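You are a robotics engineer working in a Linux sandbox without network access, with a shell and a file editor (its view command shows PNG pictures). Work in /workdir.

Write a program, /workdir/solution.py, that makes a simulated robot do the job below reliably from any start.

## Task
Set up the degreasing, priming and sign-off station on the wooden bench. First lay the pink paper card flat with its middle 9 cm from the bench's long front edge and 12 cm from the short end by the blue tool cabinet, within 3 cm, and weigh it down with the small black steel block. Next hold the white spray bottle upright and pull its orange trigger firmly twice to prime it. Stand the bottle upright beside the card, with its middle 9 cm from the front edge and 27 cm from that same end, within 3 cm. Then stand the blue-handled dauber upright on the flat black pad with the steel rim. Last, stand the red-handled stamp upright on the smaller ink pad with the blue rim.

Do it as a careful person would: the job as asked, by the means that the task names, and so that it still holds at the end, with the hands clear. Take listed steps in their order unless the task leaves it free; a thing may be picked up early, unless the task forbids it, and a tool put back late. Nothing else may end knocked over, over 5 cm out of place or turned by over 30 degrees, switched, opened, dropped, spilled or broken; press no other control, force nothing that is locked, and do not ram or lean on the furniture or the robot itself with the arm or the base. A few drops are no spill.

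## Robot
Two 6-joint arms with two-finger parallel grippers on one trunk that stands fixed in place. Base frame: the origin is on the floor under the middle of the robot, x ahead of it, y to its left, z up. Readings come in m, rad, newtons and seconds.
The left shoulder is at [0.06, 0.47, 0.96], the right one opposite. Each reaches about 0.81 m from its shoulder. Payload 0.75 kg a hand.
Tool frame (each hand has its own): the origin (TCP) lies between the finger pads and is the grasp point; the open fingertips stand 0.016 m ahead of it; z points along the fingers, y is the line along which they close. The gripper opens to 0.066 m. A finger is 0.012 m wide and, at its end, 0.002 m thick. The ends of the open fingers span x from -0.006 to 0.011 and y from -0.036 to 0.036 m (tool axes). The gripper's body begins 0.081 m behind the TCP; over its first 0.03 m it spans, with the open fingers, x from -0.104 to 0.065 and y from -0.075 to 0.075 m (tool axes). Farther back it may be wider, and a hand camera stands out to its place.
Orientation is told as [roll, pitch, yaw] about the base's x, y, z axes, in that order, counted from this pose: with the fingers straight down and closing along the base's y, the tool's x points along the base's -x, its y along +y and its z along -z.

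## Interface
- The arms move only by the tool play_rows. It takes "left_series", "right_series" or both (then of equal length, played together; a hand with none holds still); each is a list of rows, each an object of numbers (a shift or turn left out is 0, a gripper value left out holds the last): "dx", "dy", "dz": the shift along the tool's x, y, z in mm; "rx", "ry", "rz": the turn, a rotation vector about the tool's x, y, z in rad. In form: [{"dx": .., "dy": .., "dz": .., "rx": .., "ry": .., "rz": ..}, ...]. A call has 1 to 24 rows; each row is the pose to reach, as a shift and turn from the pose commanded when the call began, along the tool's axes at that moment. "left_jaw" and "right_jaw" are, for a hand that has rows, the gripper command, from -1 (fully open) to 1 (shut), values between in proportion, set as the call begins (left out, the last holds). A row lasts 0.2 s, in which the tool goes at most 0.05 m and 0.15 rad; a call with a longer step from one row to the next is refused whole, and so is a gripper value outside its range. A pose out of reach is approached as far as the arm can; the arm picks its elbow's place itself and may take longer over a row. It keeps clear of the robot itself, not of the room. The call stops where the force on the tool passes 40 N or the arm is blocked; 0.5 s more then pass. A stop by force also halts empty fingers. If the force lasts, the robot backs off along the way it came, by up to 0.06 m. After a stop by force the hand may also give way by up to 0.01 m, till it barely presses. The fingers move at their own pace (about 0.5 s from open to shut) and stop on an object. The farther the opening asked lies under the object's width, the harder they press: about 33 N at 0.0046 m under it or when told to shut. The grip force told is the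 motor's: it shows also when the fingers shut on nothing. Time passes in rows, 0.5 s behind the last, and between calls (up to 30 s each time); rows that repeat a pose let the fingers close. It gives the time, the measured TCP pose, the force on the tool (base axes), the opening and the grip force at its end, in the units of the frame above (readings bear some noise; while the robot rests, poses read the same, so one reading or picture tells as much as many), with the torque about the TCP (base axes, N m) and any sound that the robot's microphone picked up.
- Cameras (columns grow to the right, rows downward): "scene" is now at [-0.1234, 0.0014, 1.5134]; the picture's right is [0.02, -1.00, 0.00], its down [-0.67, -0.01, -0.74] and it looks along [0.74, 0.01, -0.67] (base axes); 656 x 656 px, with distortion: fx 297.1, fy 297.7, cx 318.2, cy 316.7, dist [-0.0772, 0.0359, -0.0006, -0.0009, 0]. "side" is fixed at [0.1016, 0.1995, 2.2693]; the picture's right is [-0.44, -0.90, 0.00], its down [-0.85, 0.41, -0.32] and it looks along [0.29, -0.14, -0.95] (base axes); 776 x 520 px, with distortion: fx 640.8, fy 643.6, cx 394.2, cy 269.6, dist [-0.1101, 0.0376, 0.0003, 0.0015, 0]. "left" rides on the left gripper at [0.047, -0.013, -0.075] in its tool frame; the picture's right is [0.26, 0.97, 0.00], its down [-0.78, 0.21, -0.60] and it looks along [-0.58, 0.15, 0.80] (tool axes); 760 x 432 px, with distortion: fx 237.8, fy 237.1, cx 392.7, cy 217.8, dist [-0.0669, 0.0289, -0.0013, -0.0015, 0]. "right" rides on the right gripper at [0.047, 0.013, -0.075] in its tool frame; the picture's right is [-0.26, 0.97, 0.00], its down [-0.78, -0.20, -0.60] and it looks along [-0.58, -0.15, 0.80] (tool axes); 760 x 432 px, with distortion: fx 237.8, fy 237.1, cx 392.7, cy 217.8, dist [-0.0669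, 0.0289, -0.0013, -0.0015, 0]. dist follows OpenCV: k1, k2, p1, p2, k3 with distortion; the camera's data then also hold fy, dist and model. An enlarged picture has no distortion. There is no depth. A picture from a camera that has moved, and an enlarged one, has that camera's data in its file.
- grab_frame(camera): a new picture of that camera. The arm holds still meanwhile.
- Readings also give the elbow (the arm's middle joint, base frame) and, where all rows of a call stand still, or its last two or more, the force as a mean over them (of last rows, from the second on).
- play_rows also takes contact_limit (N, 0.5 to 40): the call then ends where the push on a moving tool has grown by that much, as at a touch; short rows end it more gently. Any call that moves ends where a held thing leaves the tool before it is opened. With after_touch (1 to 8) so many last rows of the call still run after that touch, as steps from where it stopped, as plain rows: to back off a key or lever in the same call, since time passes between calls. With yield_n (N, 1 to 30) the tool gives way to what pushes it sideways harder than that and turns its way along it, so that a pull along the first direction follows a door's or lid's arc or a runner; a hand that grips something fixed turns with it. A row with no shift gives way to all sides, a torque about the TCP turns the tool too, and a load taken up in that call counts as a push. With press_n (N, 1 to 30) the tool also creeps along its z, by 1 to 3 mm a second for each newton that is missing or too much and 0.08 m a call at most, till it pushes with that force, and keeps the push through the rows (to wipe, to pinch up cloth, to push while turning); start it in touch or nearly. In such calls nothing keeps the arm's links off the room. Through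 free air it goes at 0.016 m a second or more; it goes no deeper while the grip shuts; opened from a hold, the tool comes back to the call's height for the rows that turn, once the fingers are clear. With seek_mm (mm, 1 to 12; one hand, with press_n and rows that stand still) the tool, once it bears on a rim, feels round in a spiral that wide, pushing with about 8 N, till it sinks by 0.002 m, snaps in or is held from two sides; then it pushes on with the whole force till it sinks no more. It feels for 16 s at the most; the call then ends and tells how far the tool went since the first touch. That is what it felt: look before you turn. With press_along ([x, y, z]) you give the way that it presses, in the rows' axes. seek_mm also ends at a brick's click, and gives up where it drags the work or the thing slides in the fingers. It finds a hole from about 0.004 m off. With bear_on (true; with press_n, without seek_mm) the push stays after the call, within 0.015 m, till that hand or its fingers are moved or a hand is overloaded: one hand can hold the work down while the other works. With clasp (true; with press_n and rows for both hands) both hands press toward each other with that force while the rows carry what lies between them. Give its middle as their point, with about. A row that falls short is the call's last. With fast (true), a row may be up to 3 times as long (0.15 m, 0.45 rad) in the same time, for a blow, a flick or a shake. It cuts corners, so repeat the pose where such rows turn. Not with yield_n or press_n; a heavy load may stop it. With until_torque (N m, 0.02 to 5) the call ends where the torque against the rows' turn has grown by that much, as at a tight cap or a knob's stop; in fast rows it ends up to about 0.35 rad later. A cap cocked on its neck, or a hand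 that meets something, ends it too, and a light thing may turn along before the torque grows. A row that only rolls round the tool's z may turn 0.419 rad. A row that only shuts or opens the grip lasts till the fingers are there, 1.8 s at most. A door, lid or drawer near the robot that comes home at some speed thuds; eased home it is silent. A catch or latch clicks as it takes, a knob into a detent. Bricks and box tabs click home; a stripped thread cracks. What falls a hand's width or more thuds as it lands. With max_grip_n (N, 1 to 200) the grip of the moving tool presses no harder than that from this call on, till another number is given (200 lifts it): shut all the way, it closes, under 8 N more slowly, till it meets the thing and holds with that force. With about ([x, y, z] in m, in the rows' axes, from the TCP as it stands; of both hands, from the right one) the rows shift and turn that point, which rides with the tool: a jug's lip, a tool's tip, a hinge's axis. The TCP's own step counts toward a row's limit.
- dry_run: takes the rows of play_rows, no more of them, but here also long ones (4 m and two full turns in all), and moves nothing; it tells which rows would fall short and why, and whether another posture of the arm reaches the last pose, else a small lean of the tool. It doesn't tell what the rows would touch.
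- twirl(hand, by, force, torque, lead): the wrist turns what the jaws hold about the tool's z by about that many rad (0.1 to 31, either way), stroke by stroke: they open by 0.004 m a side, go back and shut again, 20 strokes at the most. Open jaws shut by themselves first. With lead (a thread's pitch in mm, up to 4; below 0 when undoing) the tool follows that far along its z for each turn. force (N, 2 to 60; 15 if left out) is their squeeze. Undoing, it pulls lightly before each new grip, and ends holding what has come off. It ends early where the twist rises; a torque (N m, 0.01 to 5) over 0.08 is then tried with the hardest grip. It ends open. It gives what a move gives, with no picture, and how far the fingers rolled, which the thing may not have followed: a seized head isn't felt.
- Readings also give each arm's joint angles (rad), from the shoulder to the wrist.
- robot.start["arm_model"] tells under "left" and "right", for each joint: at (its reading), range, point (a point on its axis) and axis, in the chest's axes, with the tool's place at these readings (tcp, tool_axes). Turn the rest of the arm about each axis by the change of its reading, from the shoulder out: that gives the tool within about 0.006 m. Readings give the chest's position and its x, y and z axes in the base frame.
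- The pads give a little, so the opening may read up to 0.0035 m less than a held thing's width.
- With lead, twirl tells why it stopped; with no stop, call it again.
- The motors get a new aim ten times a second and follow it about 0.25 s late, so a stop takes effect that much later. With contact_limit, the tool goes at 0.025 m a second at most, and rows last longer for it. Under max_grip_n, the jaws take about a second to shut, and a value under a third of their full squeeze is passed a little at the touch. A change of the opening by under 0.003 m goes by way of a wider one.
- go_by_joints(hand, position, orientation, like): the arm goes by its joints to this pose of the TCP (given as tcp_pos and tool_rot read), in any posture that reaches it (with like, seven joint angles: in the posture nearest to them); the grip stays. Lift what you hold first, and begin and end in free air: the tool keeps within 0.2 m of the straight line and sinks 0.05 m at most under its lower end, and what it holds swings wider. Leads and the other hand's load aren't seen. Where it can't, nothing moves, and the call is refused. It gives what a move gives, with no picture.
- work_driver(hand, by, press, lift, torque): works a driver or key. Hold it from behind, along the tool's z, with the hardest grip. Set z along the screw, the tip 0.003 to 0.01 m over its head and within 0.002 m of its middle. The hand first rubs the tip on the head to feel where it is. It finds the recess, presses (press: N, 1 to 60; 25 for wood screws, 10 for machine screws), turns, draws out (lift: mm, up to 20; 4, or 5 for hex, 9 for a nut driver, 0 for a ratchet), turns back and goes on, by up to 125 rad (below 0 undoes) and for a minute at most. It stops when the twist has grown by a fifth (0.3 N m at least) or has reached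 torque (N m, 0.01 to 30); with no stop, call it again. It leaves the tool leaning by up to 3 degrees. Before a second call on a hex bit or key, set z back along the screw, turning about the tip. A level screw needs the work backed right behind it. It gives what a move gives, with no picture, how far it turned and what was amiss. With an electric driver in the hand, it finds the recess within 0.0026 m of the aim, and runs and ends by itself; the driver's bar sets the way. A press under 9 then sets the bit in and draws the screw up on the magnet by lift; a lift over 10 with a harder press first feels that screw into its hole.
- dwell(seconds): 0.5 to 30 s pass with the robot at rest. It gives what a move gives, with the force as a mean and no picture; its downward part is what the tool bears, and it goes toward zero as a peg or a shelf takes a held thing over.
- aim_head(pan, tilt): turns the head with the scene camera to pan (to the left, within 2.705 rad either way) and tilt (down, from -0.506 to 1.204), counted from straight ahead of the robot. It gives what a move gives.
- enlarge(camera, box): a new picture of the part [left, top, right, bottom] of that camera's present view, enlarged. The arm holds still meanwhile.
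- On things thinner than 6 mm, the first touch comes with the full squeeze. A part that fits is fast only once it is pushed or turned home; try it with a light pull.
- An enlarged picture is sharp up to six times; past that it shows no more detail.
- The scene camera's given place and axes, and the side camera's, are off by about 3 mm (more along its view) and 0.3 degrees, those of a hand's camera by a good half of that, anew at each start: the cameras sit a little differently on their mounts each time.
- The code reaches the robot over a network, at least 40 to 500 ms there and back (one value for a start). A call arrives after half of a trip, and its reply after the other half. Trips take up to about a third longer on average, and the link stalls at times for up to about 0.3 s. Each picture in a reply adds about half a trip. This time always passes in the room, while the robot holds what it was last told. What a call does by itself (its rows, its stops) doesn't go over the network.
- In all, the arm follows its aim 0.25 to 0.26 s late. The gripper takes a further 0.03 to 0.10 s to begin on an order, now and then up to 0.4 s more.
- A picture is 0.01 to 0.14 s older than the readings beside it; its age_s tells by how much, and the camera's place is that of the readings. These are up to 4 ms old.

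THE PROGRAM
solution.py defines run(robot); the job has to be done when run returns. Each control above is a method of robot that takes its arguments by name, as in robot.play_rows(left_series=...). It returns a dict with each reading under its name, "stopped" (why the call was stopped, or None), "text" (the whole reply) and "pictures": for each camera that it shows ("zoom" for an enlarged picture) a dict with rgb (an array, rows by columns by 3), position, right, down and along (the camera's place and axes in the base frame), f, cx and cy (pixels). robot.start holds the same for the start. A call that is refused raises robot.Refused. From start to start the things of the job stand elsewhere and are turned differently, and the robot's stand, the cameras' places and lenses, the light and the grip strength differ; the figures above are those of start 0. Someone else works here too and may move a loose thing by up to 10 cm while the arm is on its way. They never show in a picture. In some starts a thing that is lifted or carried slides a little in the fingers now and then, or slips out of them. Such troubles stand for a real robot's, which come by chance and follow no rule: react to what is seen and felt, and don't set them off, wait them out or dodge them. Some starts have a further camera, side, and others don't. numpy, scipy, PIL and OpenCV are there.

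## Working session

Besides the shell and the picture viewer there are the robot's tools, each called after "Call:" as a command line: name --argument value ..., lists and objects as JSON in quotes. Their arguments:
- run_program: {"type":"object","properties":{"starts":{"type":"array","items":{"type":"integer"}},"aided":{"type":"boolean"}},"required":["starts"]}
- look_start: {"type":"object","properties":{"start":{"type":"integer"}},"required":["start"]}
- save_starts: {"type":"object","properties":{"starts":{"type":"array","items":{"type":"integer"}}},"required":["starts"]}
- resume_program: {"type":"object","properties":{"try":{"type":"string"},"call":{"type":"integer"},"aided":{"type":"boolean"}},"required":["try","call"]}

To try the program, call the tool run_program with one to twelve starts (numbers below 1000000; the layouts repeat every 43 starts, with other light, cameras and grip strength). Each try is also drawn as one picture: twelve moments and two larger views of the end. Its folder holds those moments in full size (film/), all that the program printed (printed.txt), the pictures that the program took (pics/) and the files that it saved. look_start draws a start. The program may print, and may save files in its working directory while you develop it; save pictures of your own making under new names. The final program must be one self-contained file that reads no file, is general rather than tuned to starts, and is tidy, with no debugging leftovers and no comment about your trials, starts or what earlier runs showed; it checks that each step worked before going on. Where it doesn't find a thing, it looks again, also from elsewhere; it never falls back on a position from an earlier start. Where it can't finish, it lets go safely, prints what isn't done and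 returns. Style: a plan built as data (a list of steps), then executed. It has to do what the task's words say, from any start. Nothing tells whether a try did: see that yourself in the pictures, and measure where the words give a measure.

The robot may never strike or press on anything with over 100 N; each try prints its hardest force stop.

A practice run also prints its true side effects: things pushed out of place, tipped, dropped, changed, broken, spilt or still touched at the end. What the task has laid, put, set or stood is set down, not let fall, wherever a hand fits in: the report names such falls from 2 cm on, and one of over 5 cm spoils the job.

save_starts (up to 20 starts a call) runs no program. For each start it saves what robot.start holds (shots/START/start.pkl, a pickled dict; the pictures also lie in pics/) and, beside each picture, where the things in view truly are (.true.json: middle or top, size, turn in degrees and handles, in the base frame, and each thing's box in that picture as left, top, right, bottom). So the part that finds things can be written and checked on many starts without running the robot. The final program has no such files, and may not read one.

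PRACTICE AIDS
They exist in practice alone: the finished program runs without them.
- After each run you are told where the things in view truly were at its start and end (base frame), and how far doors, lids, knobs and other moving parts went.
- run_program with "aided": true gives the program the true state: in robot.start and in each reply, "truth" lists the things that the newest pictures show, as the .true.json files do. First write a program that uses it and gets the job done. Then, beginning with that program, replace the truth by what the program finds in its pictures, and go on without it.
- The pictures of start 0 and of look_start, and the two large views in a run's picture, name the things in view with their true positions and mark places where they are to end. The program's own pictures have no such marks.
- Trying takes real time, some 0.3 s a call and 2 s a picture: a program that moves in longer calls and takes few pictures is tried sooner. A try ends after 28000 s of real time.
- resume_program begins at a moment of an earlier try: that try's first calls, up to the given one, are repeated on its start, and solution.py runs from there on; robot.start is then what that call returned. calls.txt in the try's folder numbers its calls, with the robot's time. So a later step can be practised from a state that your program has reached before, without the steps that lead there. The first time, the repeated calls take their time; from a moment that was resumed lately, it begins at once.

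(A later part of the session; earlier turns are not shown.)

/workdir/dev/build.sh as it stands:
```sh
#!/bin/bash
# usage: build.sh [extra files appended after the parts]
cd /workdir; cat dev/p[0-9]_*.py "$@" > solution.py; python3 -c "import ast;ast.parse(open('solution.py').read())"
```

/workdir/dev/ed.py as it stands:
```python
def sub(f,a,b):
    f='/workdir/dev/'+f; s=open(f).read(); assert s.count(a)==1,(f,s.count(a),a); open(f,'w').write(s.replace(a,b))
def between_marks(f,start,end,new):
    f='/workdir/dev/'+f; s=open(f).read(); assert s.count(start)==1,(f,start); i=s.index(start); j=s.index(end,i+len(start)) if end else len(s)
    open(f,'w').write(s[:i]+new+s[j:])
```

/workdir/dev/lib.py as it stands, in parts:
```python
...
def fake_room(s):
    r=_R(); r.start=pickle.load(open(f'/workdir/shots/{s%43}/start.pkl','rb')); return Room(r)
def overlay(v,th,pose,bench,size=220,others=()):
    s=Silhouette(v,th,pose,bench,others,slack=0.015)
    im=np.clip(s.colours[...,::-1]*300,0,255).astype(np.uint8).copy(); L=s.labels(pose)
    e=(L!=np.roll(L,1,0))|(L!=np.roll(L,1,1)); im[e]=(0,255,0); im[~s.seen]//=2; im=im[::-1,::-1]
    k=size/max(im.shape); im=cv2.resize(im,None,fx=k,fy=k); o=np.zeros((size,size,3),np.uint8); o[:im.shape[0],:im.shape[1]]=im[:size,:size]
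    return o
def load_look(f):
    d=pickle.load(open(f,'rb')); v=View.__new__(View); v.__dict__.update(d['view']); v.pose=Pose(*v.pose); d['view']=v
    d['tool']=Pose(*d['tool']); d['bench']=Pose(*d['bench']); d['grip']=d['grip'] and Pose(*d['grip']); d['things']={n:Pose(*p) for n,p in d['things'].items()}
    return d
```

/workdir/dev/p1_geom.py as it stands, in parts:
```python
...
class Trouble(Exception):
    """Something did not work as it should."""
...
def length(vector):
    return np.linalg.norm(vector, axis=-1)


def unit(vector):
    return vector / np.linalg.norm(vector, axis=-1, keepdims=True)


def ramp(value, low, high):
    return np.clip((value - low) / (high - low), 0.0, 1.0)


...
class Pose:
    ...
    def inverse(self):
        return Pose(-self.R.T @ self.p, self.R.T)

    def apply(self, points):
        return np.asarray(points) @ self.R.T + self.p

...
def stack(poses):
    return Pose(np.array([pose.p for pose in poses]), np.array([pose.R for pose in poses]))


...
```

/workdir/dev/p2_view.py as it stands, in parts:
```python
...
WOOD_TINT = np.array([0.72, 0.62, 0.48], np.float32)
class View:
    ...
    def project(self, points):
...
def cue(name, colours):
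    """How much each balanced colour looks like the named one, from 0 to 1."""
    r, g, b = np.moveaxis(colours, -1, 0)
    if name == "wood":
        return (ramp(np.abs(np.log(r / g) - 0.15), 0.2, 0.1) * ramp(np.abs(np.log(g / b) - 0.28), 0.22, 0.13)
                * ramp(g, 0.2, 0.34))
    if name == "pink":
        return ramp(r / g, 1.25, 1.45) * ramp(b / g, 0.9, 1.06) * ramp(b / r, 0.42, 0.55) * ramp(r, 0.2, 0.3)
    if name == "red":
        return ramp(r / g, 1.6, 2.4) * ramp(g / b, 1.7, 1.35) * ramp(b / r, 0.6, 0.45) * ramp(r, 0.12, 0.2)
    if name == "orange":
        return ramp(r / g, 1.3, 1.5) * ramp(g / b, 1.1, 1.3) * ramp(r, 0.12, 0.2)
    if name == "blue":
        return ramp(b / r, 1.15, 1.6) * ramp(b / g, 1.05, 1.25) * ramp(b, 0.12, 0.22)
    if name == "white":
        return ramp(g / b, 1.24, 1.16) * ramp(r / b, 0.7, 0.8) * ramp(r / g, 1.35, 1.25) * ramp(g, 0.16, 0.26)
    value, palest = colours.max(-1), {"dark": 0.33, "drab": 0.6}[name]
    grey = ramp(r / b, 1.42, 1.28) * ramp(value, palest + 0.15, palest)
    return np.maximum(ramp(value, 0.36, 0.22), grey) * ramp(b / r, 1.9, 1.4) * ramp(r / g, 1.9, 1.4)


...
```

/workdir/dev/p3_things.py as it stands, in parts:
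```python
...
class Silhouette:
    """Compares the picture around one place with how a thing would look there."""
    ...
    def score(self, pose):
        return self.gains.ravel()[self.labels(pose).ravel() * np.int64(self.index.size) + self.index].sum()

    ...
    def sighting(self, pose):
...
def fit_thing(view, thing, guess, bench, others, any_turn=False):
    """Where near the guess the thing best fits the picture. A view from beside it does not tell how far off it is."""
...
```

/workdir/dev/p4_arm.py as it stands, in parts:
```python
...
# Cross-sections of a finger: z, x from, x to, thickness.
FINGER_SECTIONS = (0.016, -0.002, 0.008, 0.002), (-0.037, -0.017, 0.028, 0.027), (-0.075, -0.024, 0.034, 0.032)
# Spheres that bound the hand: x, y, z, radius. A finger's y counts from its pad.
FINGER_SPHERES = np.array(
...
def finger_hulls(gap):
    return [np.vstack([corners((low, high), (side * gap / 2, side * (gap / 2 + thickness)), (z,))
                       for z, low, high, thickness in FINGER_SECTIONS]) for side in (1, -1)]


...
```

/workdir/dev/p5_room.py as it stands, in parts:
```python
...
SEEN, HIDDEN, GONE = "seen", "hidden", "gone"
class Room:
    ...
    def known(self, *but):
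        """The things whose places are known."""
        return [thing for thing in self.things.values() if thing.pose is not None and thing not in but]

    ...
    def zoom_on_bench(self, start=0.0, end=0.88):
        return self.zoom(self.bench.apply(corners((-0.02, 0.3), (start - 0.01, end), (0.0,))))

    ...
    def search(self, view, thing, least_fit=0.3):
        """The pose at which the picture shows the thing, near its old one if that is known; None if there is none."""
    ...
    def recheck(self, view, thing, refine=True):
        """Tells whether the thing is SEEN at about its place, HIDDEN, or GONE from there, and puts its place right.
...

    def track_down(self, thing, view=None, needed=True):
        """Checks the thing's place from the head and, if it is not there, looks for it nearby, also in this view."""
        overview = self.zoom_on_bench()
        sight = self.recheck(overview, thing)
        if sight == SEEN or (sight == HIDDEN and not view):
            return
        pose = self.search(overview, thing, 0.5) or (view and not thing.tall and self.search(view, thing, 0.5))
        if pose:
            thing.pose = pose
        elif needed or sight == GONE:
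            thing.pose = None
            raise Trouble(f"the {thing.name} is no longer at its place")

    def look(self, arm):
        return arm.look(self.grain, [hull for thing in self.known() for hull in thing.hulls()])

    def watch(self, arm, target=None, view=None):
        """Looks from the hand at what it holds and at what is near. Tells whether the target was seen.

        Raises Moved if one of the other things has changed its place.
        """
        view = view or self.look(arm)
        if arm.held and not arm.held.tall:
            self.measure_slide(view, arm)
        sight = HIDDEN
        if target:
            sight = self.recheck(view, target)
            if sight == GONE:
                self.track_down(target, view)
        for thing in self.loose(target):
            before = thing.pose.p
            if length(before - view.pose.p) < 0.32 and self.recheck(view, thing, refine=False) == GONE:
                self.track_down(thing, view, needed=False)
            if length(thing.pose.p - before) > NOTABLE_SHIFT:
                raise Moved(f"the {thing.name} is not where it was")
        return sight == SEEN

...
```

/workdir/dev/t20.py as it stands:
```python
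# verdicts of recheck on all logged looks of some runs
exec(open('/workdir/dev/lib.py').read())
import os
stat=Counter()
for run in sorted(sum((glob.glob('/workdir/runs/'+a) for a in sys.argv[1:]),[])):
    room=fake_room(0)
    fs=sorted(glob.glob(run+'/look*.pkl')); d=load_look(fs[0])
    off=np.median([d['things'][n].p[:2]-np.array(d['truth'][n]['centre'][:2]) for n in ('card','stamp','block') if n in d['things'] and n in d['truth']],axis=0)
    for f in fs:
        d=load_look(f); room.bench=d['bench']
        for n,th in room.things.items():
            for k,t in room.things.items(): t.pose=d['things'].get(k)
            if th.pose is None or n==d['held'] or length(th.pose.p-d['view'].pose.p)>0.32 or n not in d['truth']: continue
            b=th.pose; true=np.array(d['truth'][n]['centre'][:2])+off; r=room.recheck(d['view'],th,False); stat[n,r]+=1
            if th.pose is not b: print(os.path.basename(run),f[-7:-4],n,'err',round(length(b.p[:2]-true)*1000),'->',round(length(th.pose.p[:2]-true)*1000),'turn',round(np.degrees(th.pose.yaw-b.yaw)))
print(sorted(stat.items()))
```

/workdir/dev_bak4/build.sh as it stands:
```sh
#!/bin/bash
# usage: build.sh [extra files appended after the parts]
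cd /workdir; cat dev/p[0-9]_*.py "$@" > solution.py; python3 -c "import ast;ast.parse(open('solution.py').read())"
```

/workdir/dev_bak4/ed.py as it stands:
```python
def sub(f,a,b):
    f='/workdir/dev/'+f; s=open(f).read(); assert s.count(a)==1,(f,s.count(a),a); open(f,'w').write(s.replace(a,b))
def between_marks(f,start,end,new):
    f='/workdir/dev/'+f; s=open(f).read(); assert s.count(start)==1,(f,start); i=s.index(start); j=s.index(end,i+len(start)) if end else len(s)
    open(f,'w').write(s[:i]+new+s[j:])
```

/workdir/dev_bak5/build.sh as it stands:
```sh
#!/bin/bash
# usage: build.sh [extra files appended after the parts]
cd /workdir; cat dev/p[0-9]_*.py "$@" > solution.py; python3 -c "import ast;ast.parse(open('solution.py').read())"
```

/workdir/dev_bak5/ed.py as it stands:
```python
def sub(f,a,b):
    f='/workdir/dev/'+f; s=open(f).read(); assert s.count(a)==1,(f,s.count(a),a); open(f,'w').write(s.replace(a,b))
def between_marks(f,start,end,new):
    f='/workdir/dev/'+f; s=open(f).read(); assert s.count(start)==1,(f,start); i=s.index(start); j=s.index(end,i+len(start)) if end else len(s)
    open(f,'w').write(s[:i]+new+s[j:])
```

```bash
cd /workdir; python3 - <<'E'
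exec(open('/workdir/dev/ed.py').read())
sub('p2_view.py',"""        return ramp(r / g, 1.25, 1.45) * ramp(b / g, 0.9, 1.06) * ramp(b / r, 0.42, 0.55) * ramp(r, 0.2, 0.3)
""","""        return (ramp(r * b / g ** 2, 1.12, 1.3) * ramp(r / g, 1.06, 1.16) * ramp(b / g, 0.92, 1.03)
                * ramp(b / r, 0.42, 0.55) * ramp(r, 0.2, 0.3))
""")
between_marks('p5_room.py',"    def track_down(","    def look(self, arm):",'''    def track_down(self, thing, view=None, needed=True):
        """Checks the thing's place from the head and, if it is not there, looks for it nearby, also in this view."""
        overview = self.zoom_on_bench()
        sight = self.recheck(overview, thing)
        if sight == SEEN or (sight == HIDDEN and not view):
            return sight
        pose = self.search(overview, thing, 0.5) or (view and not thing.tall and self.search(view, thing, 0.5))
        if pose:
            thing.pose = pose
            return SEEN
        if needed or sight == GONE:
            thing.pose = None
            raise Trouble(f"the {thing.name} is no longer at its place")
        return HIDDEN

''')
sub('p5_room.py',"""            if sight == GONE:
                self.track_down(target, view)
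""","""            if sight == GONE:
                sight = self.track_down(target, view)
""")
E
python3 dev/t20.py '025*' > /tmp/after.txt 2>&1; diff <(head -n -1 /tmp/before.txt) <(head -n -1 /tmp/after.txt); tail -1 /tmp/before.txt; tail -1 /tmp/after.txt
cat > dev/t26.py <<'E'
exec(open('/workdir/dev/lib.py').read())
ims=[]
for run,n,name in [a.split(':') for a in sys.argv[1:]]:
    room=fake_room(0); d=load_look(glob.glob(f'runs/{run}*')[0]+f'/look{int(n):03d}.pkl'); room.bench=d['bench']
    for k,t in room.things.items(): t.pose=d['things'].get(k)
    th=room.things[name]; o=room.known(th); v=d['view']
    f=fit_thing(v,th,th.pose,room.bench,o); s=Silhouette(v,th,th.pose,room.bench,o,slack=.025); e=s.sighting(th.pose)
    print(run,n,name,'exp',round(e.fit,2),round(e.in_view,2),s.score(th.pose),'found',round(f.fit,2),round(f.in_view,2),s.score(f.pose),(f.pose.p-th.pose.p).round(3),'dist',length(th.pose.p-v.pose.p).round(2),'px',v.project(th.pose.p).round())
    ims+=[overlay(v,th,th.pose,room.bench,200,o),overlay(v,th,f.pose,room.bench,200,o)]
cv2.imwrite('m.png',np.hstack(ims))
E
python3 dev/t26.py 025_start130:41:stamp 025_start135:60:"ink pad" 025_start81:108:dauber
```

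```text
1c1
< 025_start121 042 card err 18 -> 1 turn 1
---
> 025_start121 042 card err 18 -> 1 turn 0
3c3
< 025_start130 021 card err 21 -> 2 turn 178
---
> 025_start130 021 card err 21 -> 4 turn 0
[(('block', 'hidden'), 138), (('block', 'seen'), 166), (('bottle', 'gone'), 1), (('bottle', 'hidden'), 132), (('bottle', 'seen'), 90), (('card', 'gone'), 7), (('card', 'hidden'), 54), (('card', 'seen'), 295), (('dauber', 'hidden'), 28), (('dauber', 'seen'), 48), (('ink pad', 'gone'), 6), (('ink pad', 'hidden'), 107), (('ink pad', 'seen'), 154), (('primer pad', 'hidden'), 72), (('primer pad', 'seen'), 60), (('stamp', 'hidden'), 109), (('stamp', 'seen'), 172)]
[(('block', 'hidden'), 138), (('block', 'seen'), 166), (('bottle', 'gone'), 1), (('bottle', 'hidden'), 132), (('bottle', 'seen'), 90), (('card', 'gone'), 1), (('card', 'hidden'), 54), (('card', 'seen'), 301), (('dauber', 'hidden'), 28), (('dauber', 'seen'), 48), (('ink pad', 'gone'), 6), (('ink pad', 'hidden'), 107), (('ink pad', 'seen'), 154), (('primer pad', 'hidden'), 72), (('primer pad', 'seen'), 60), (('stamp', 'hidden'), 109), (('stamp', 'seen'), 172)]
025_start130 41 stamp exp 0.53 0.5 321.91556 found 0.66 0.48 685.38184 [0.015 0.011 0.   ] dist 0.15 px [550. 145.]
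025_start135 60 ink pad exp 0.36 0.64 390.2442 found 0.52 0.71 1625.4476 [ 0.002 -0.02   0.   ] dist 0.25 px [722. 211.]
025_start81 108 dauber exp 0.56 1.0 1040.4287 found 0.94 0.95 2437.8594 [-0.004 -0.003  0.   ] dist 0.25 px [434. 375.]
```

View /workdir/m.png

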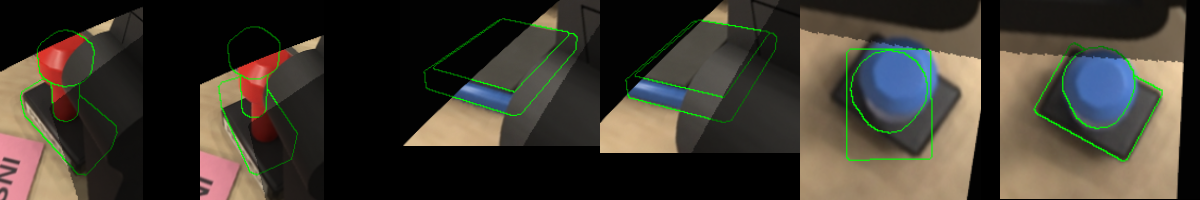

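```bash
cd /workdir; cat > dev/t27.py <<'E'
exec(open('/workdir/dev/lib.py').read())
# mean "not dark" frequency per gap class, in the right camera, against the mask
acc={}
for run in sorted(glob.glob('runs/02[45]_start*')):
    for f in sorted(glob.glob(run+'/look*.pkl')):
        d=load_look(f); v=d['view']
        if d['side']!='right': continue
        k=min((0.004,0.03,0.044,0.058,0.066),key=lambda g:abs(g-d['gap']))
        if abs(k-d['gap'])>0.003: continue
        # resample to an ideal pinhole in the tool frame
        eye=d['tool'].inverse()*v.pose
        u,w=np.meshgrid(np.linspace(-1.9,1.9,570),np.linspace(-1.05,1.05,315))
        if 'R' not in acc: acc['R']=eye.R; acc['p']=eye.p
        rays=np.stack([u,w,np.ones_like(u)],-1)@acc['R'].T
        pts=d['tool'].apply(eye.p+0.06*unit(rays))
        px=v.project(pts).astype(np.float32); c=cv2.remap(v.rgb,px,None,cv2.INTER_LINEAR).astype(np.float32)
        inside=(px[...,0]>0)&(px[...,0]<759)&(px[...,1]>0)&(px[...,1]<431)
        wood=(cue('wood',(c+4)/(v.wood+4)*WOOD_TINT)>0.5)&inside
        a=acc.setdefault(k,[0,0,0]); a[0]=a[0]+wood; a[1]+=1; a[2]=a[2]+inside
pickle.dump(acc,open('/tmp/acc.pkl','wb'))
E
python3 dev/t27.py; cat > dev/t28.py <<'E'
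exec(open('/workdir/dev/lib.py').read())
acc=pickle.load(open('/tmp/acc.pkl','rb')); ims=[]
for k in (0.004,0.03,0.044,0.058):
    a=acc[k]; im=cv2.cvtColor((np.clip(a[0]/a[1]*6,0,1)*255).astype(np.uint8),cv2.COLOR_GRAY2BGR); im[a[2]<a[1]*.5]=(90,0,0)
    for h in finger_hulls(k):
        l=(h-acc['p'])@acc['R']; l=l[l[:,2]>0.003]; q=(l[:,:2]/l[:,2:]+[1.9,1.05])*150
        cv2.polylines(im,[cv2.convexHull(q.astype(np.int32))],True,(0,0,255),1)
    cv2.putText(im,f'{k} n={a[1]}',(200,25),0,0.6,(0,160,0),2); ims.append(im)
cv2.imwrite('m.png',np.vstack([np.hstack(ims[:2]),np.hstack(ims[2:])]))
E
python3 dev/t28.py
```

```text
Traceback (most recent call last):
  File "/workdir/dev/t28.py", line 4, in <module>
    a=acc[k]; im=cv2.cvtColor((np.clip(a[0]/a[1]*6,0,1)*255).astype(np.uint8),cv2.COLOR_GRAY2BGR); im[a[2]<a[1]*.5]=(90,0,0)
      ~~~^^^
KeyError: 0.004
```

View /workdir/m.png

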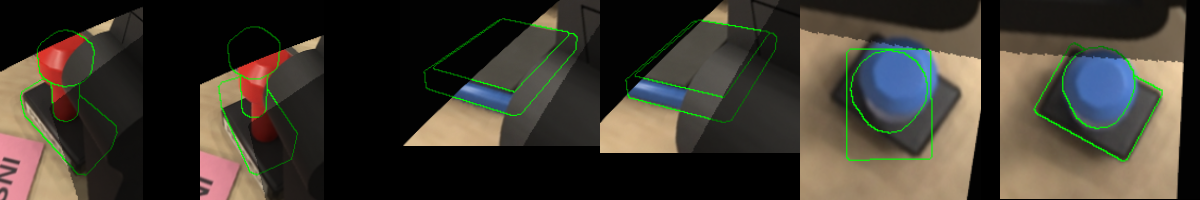

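```bash
cd /workdir; sed -i 's/for k in (0.004,0.03,0.044,0.058)/for k in (0.03,0.044,0.058,0.066)/' dev/t28.py; python3 dev/t28.py
```

```text
(no output)
```

View /workdir/m.png

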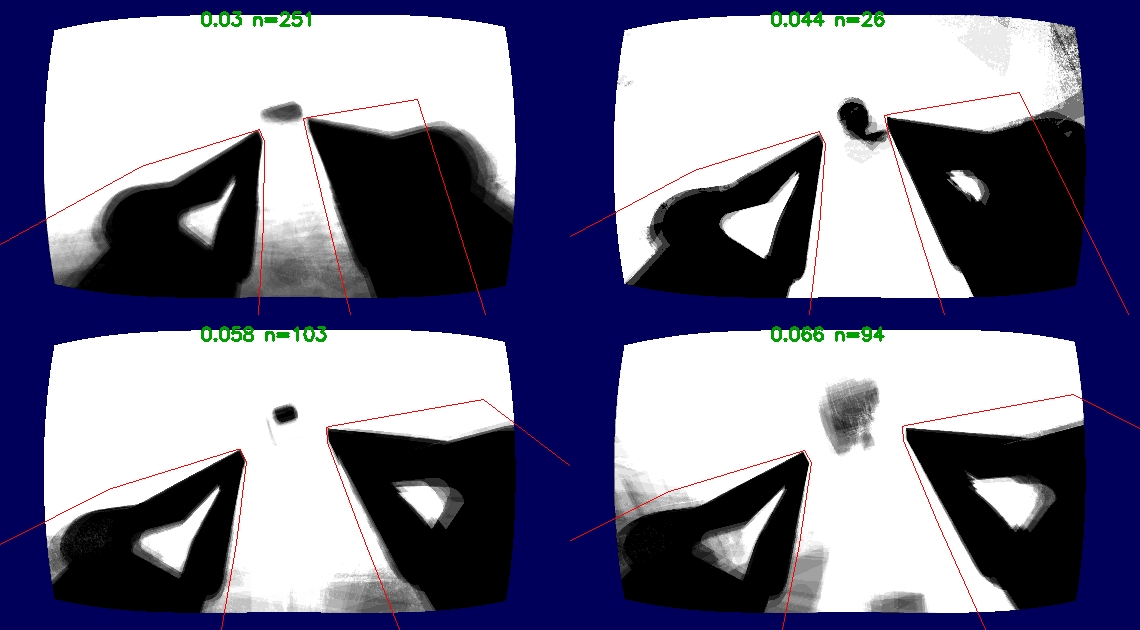

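```bash
cd /workdir; python3 - <<'E'
exec(open('/workdir/dev/ed.py').read())
sub('p4_arm.py',"FINGER_SECTIONS = (0.016, -0.002, 0.008, 0.002), (-0.037, -0.017, 0.028, 0.027), (-0.075, -0.024, 0.034, 0.032)\n",
"""FINGER_SECTIONS = ((0.016, -0.002, 0.008, 0.002), (-0.037, -0.017, 0.028, 0.027), (-0.06, -0.021, 0.032, 0.032),
                   (-0.075, -0.024, 0.034, 0.032))
""")
E
sed -i 's/for k in (0.03,0.044,0.058,0.066)/for k in (0.03,0.044)/; s/^cv2.imwrite.*/cv2.imwrite("m.png",np.hstack(ims))/' dev/t28.py; python3 dev/t28.py
```

```text
(no output)
```

View /workdir/m.png

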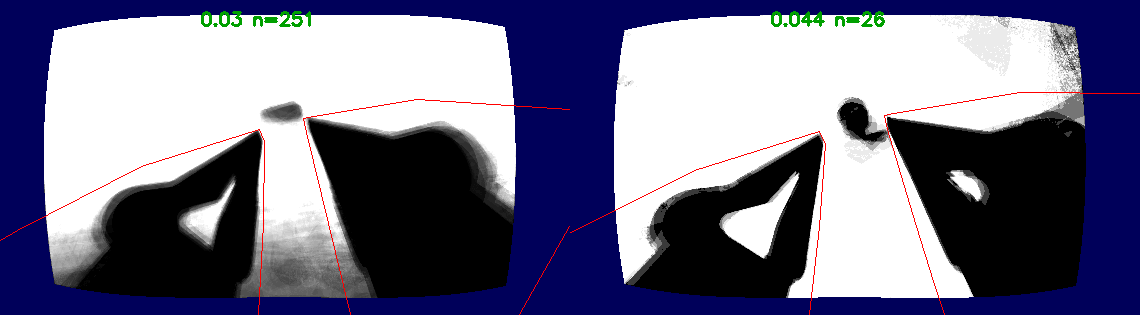

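```bash
cd /workdir; grep -H " gone " runs/02[45]*/trace.txt | grep -v start124 | cut -c6-120; bash dev/build.sh dev/dbg.py
```

```text
024_start80/trace.txt:[23]   hand ink pad gone (0.0, 0.0) moved [0. 0.] 0 true [ 0.1 -1.7]
024_start84/trace.txt:[58]   hand ink pad gone (0.0, 0.32) moved [0. 0.] 0 true [ 9.8 -1.1]
024_start86/trace.txt:[131]   hand bottle gone (0.3, 0.38) moved [0. 0.] 0 true [0.2 2.8]
024_start87/trace.txt:[41]   hand ink pad gone (0.12, 0.42) moved [0. 0.] 0 true [12.   1.3]
024_start88/trace.txt:[17]   hand ink pad gone (0.21, 0.6) moved [0. 0.] 0 true [-1.6  3.2]
024_start88/trace.txt:[22]   hand ink pad gone (0.75, 0.09) moved [0. 0.] 0 true [1.4 6.2]
024_start88/trace.txt:[25]   hand ink pad gone (-0.18, 0.0) moved [0. 0.] 0 true [0.9 5. ]
024_start88/trace.txt:[28]   hand ink pad gone (0.0, 0.0) moved [0. 0.] 0 true [1.4 5. ]
024_start88/trace.txt:[31]   hand ink pad gone (-0.6, 0.0) moved [0. 0.] 0 true [0.7 5. ]
024_start88/trace.txt:[101]   head bottle gone (0.93, 0.62) moved [0. 0.] 0 true [-5.3 37.9]
024_start88/trace.txt:[164]   hand ink pad gone (0.39, 0.22) moved [0. 0.] 0 true [1.  5.4]
024_start90/trace.txt:[178]   hand bottle gone (0.39, 0.33) moved [0. 0.] 0 true [-3.   4.8]
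024_start90/trace.txt:[191]   head dauber gone (0.39, 0.57) moved [0. 0.] 0 true [3.8 4.3]
024_start90/trace.txt:[191]   head dauber gone (0.36, 0.57) moved [0. 0.] 0 true [3.8 4.3]
025_start122/trace.txt:[15]   hand card gone (0.93, 0.93) moved [0. 0.] 0 true [-6.6 26.1]
025_start122/trace.txt:[22]   hand ink pad gone (0.33, 0.3) moved [0. 0.] 0 true [ 3.2 -3.6]
025_start130/trace.txt:[42]   hand ink pad gone (0.0, 0.0) moved [0. 0.] 0 true [ 2.7 -2.8]
025_start131/trace.txt:[17]   hand ink pad gone (0.25, 0.55) moved [0. 0.] 0 true [ 0.9 -0.8]
025_start131/trace.txt:[24]   hand ink pad gone (0.0, 0.0) moved [0. 0.] 0 true [3.  1.3]
025_start132/trace.txt:[66]   hand ink pad gone (0.0, 0.48) moved [0. 0.] 0 true [ 8.1 -1.8]
025_start81/trace.txt:[200]   hand ink pad gone (0.38, 0.4) moved [0. 0.] 0 true [ 5.8 -2. ]
```

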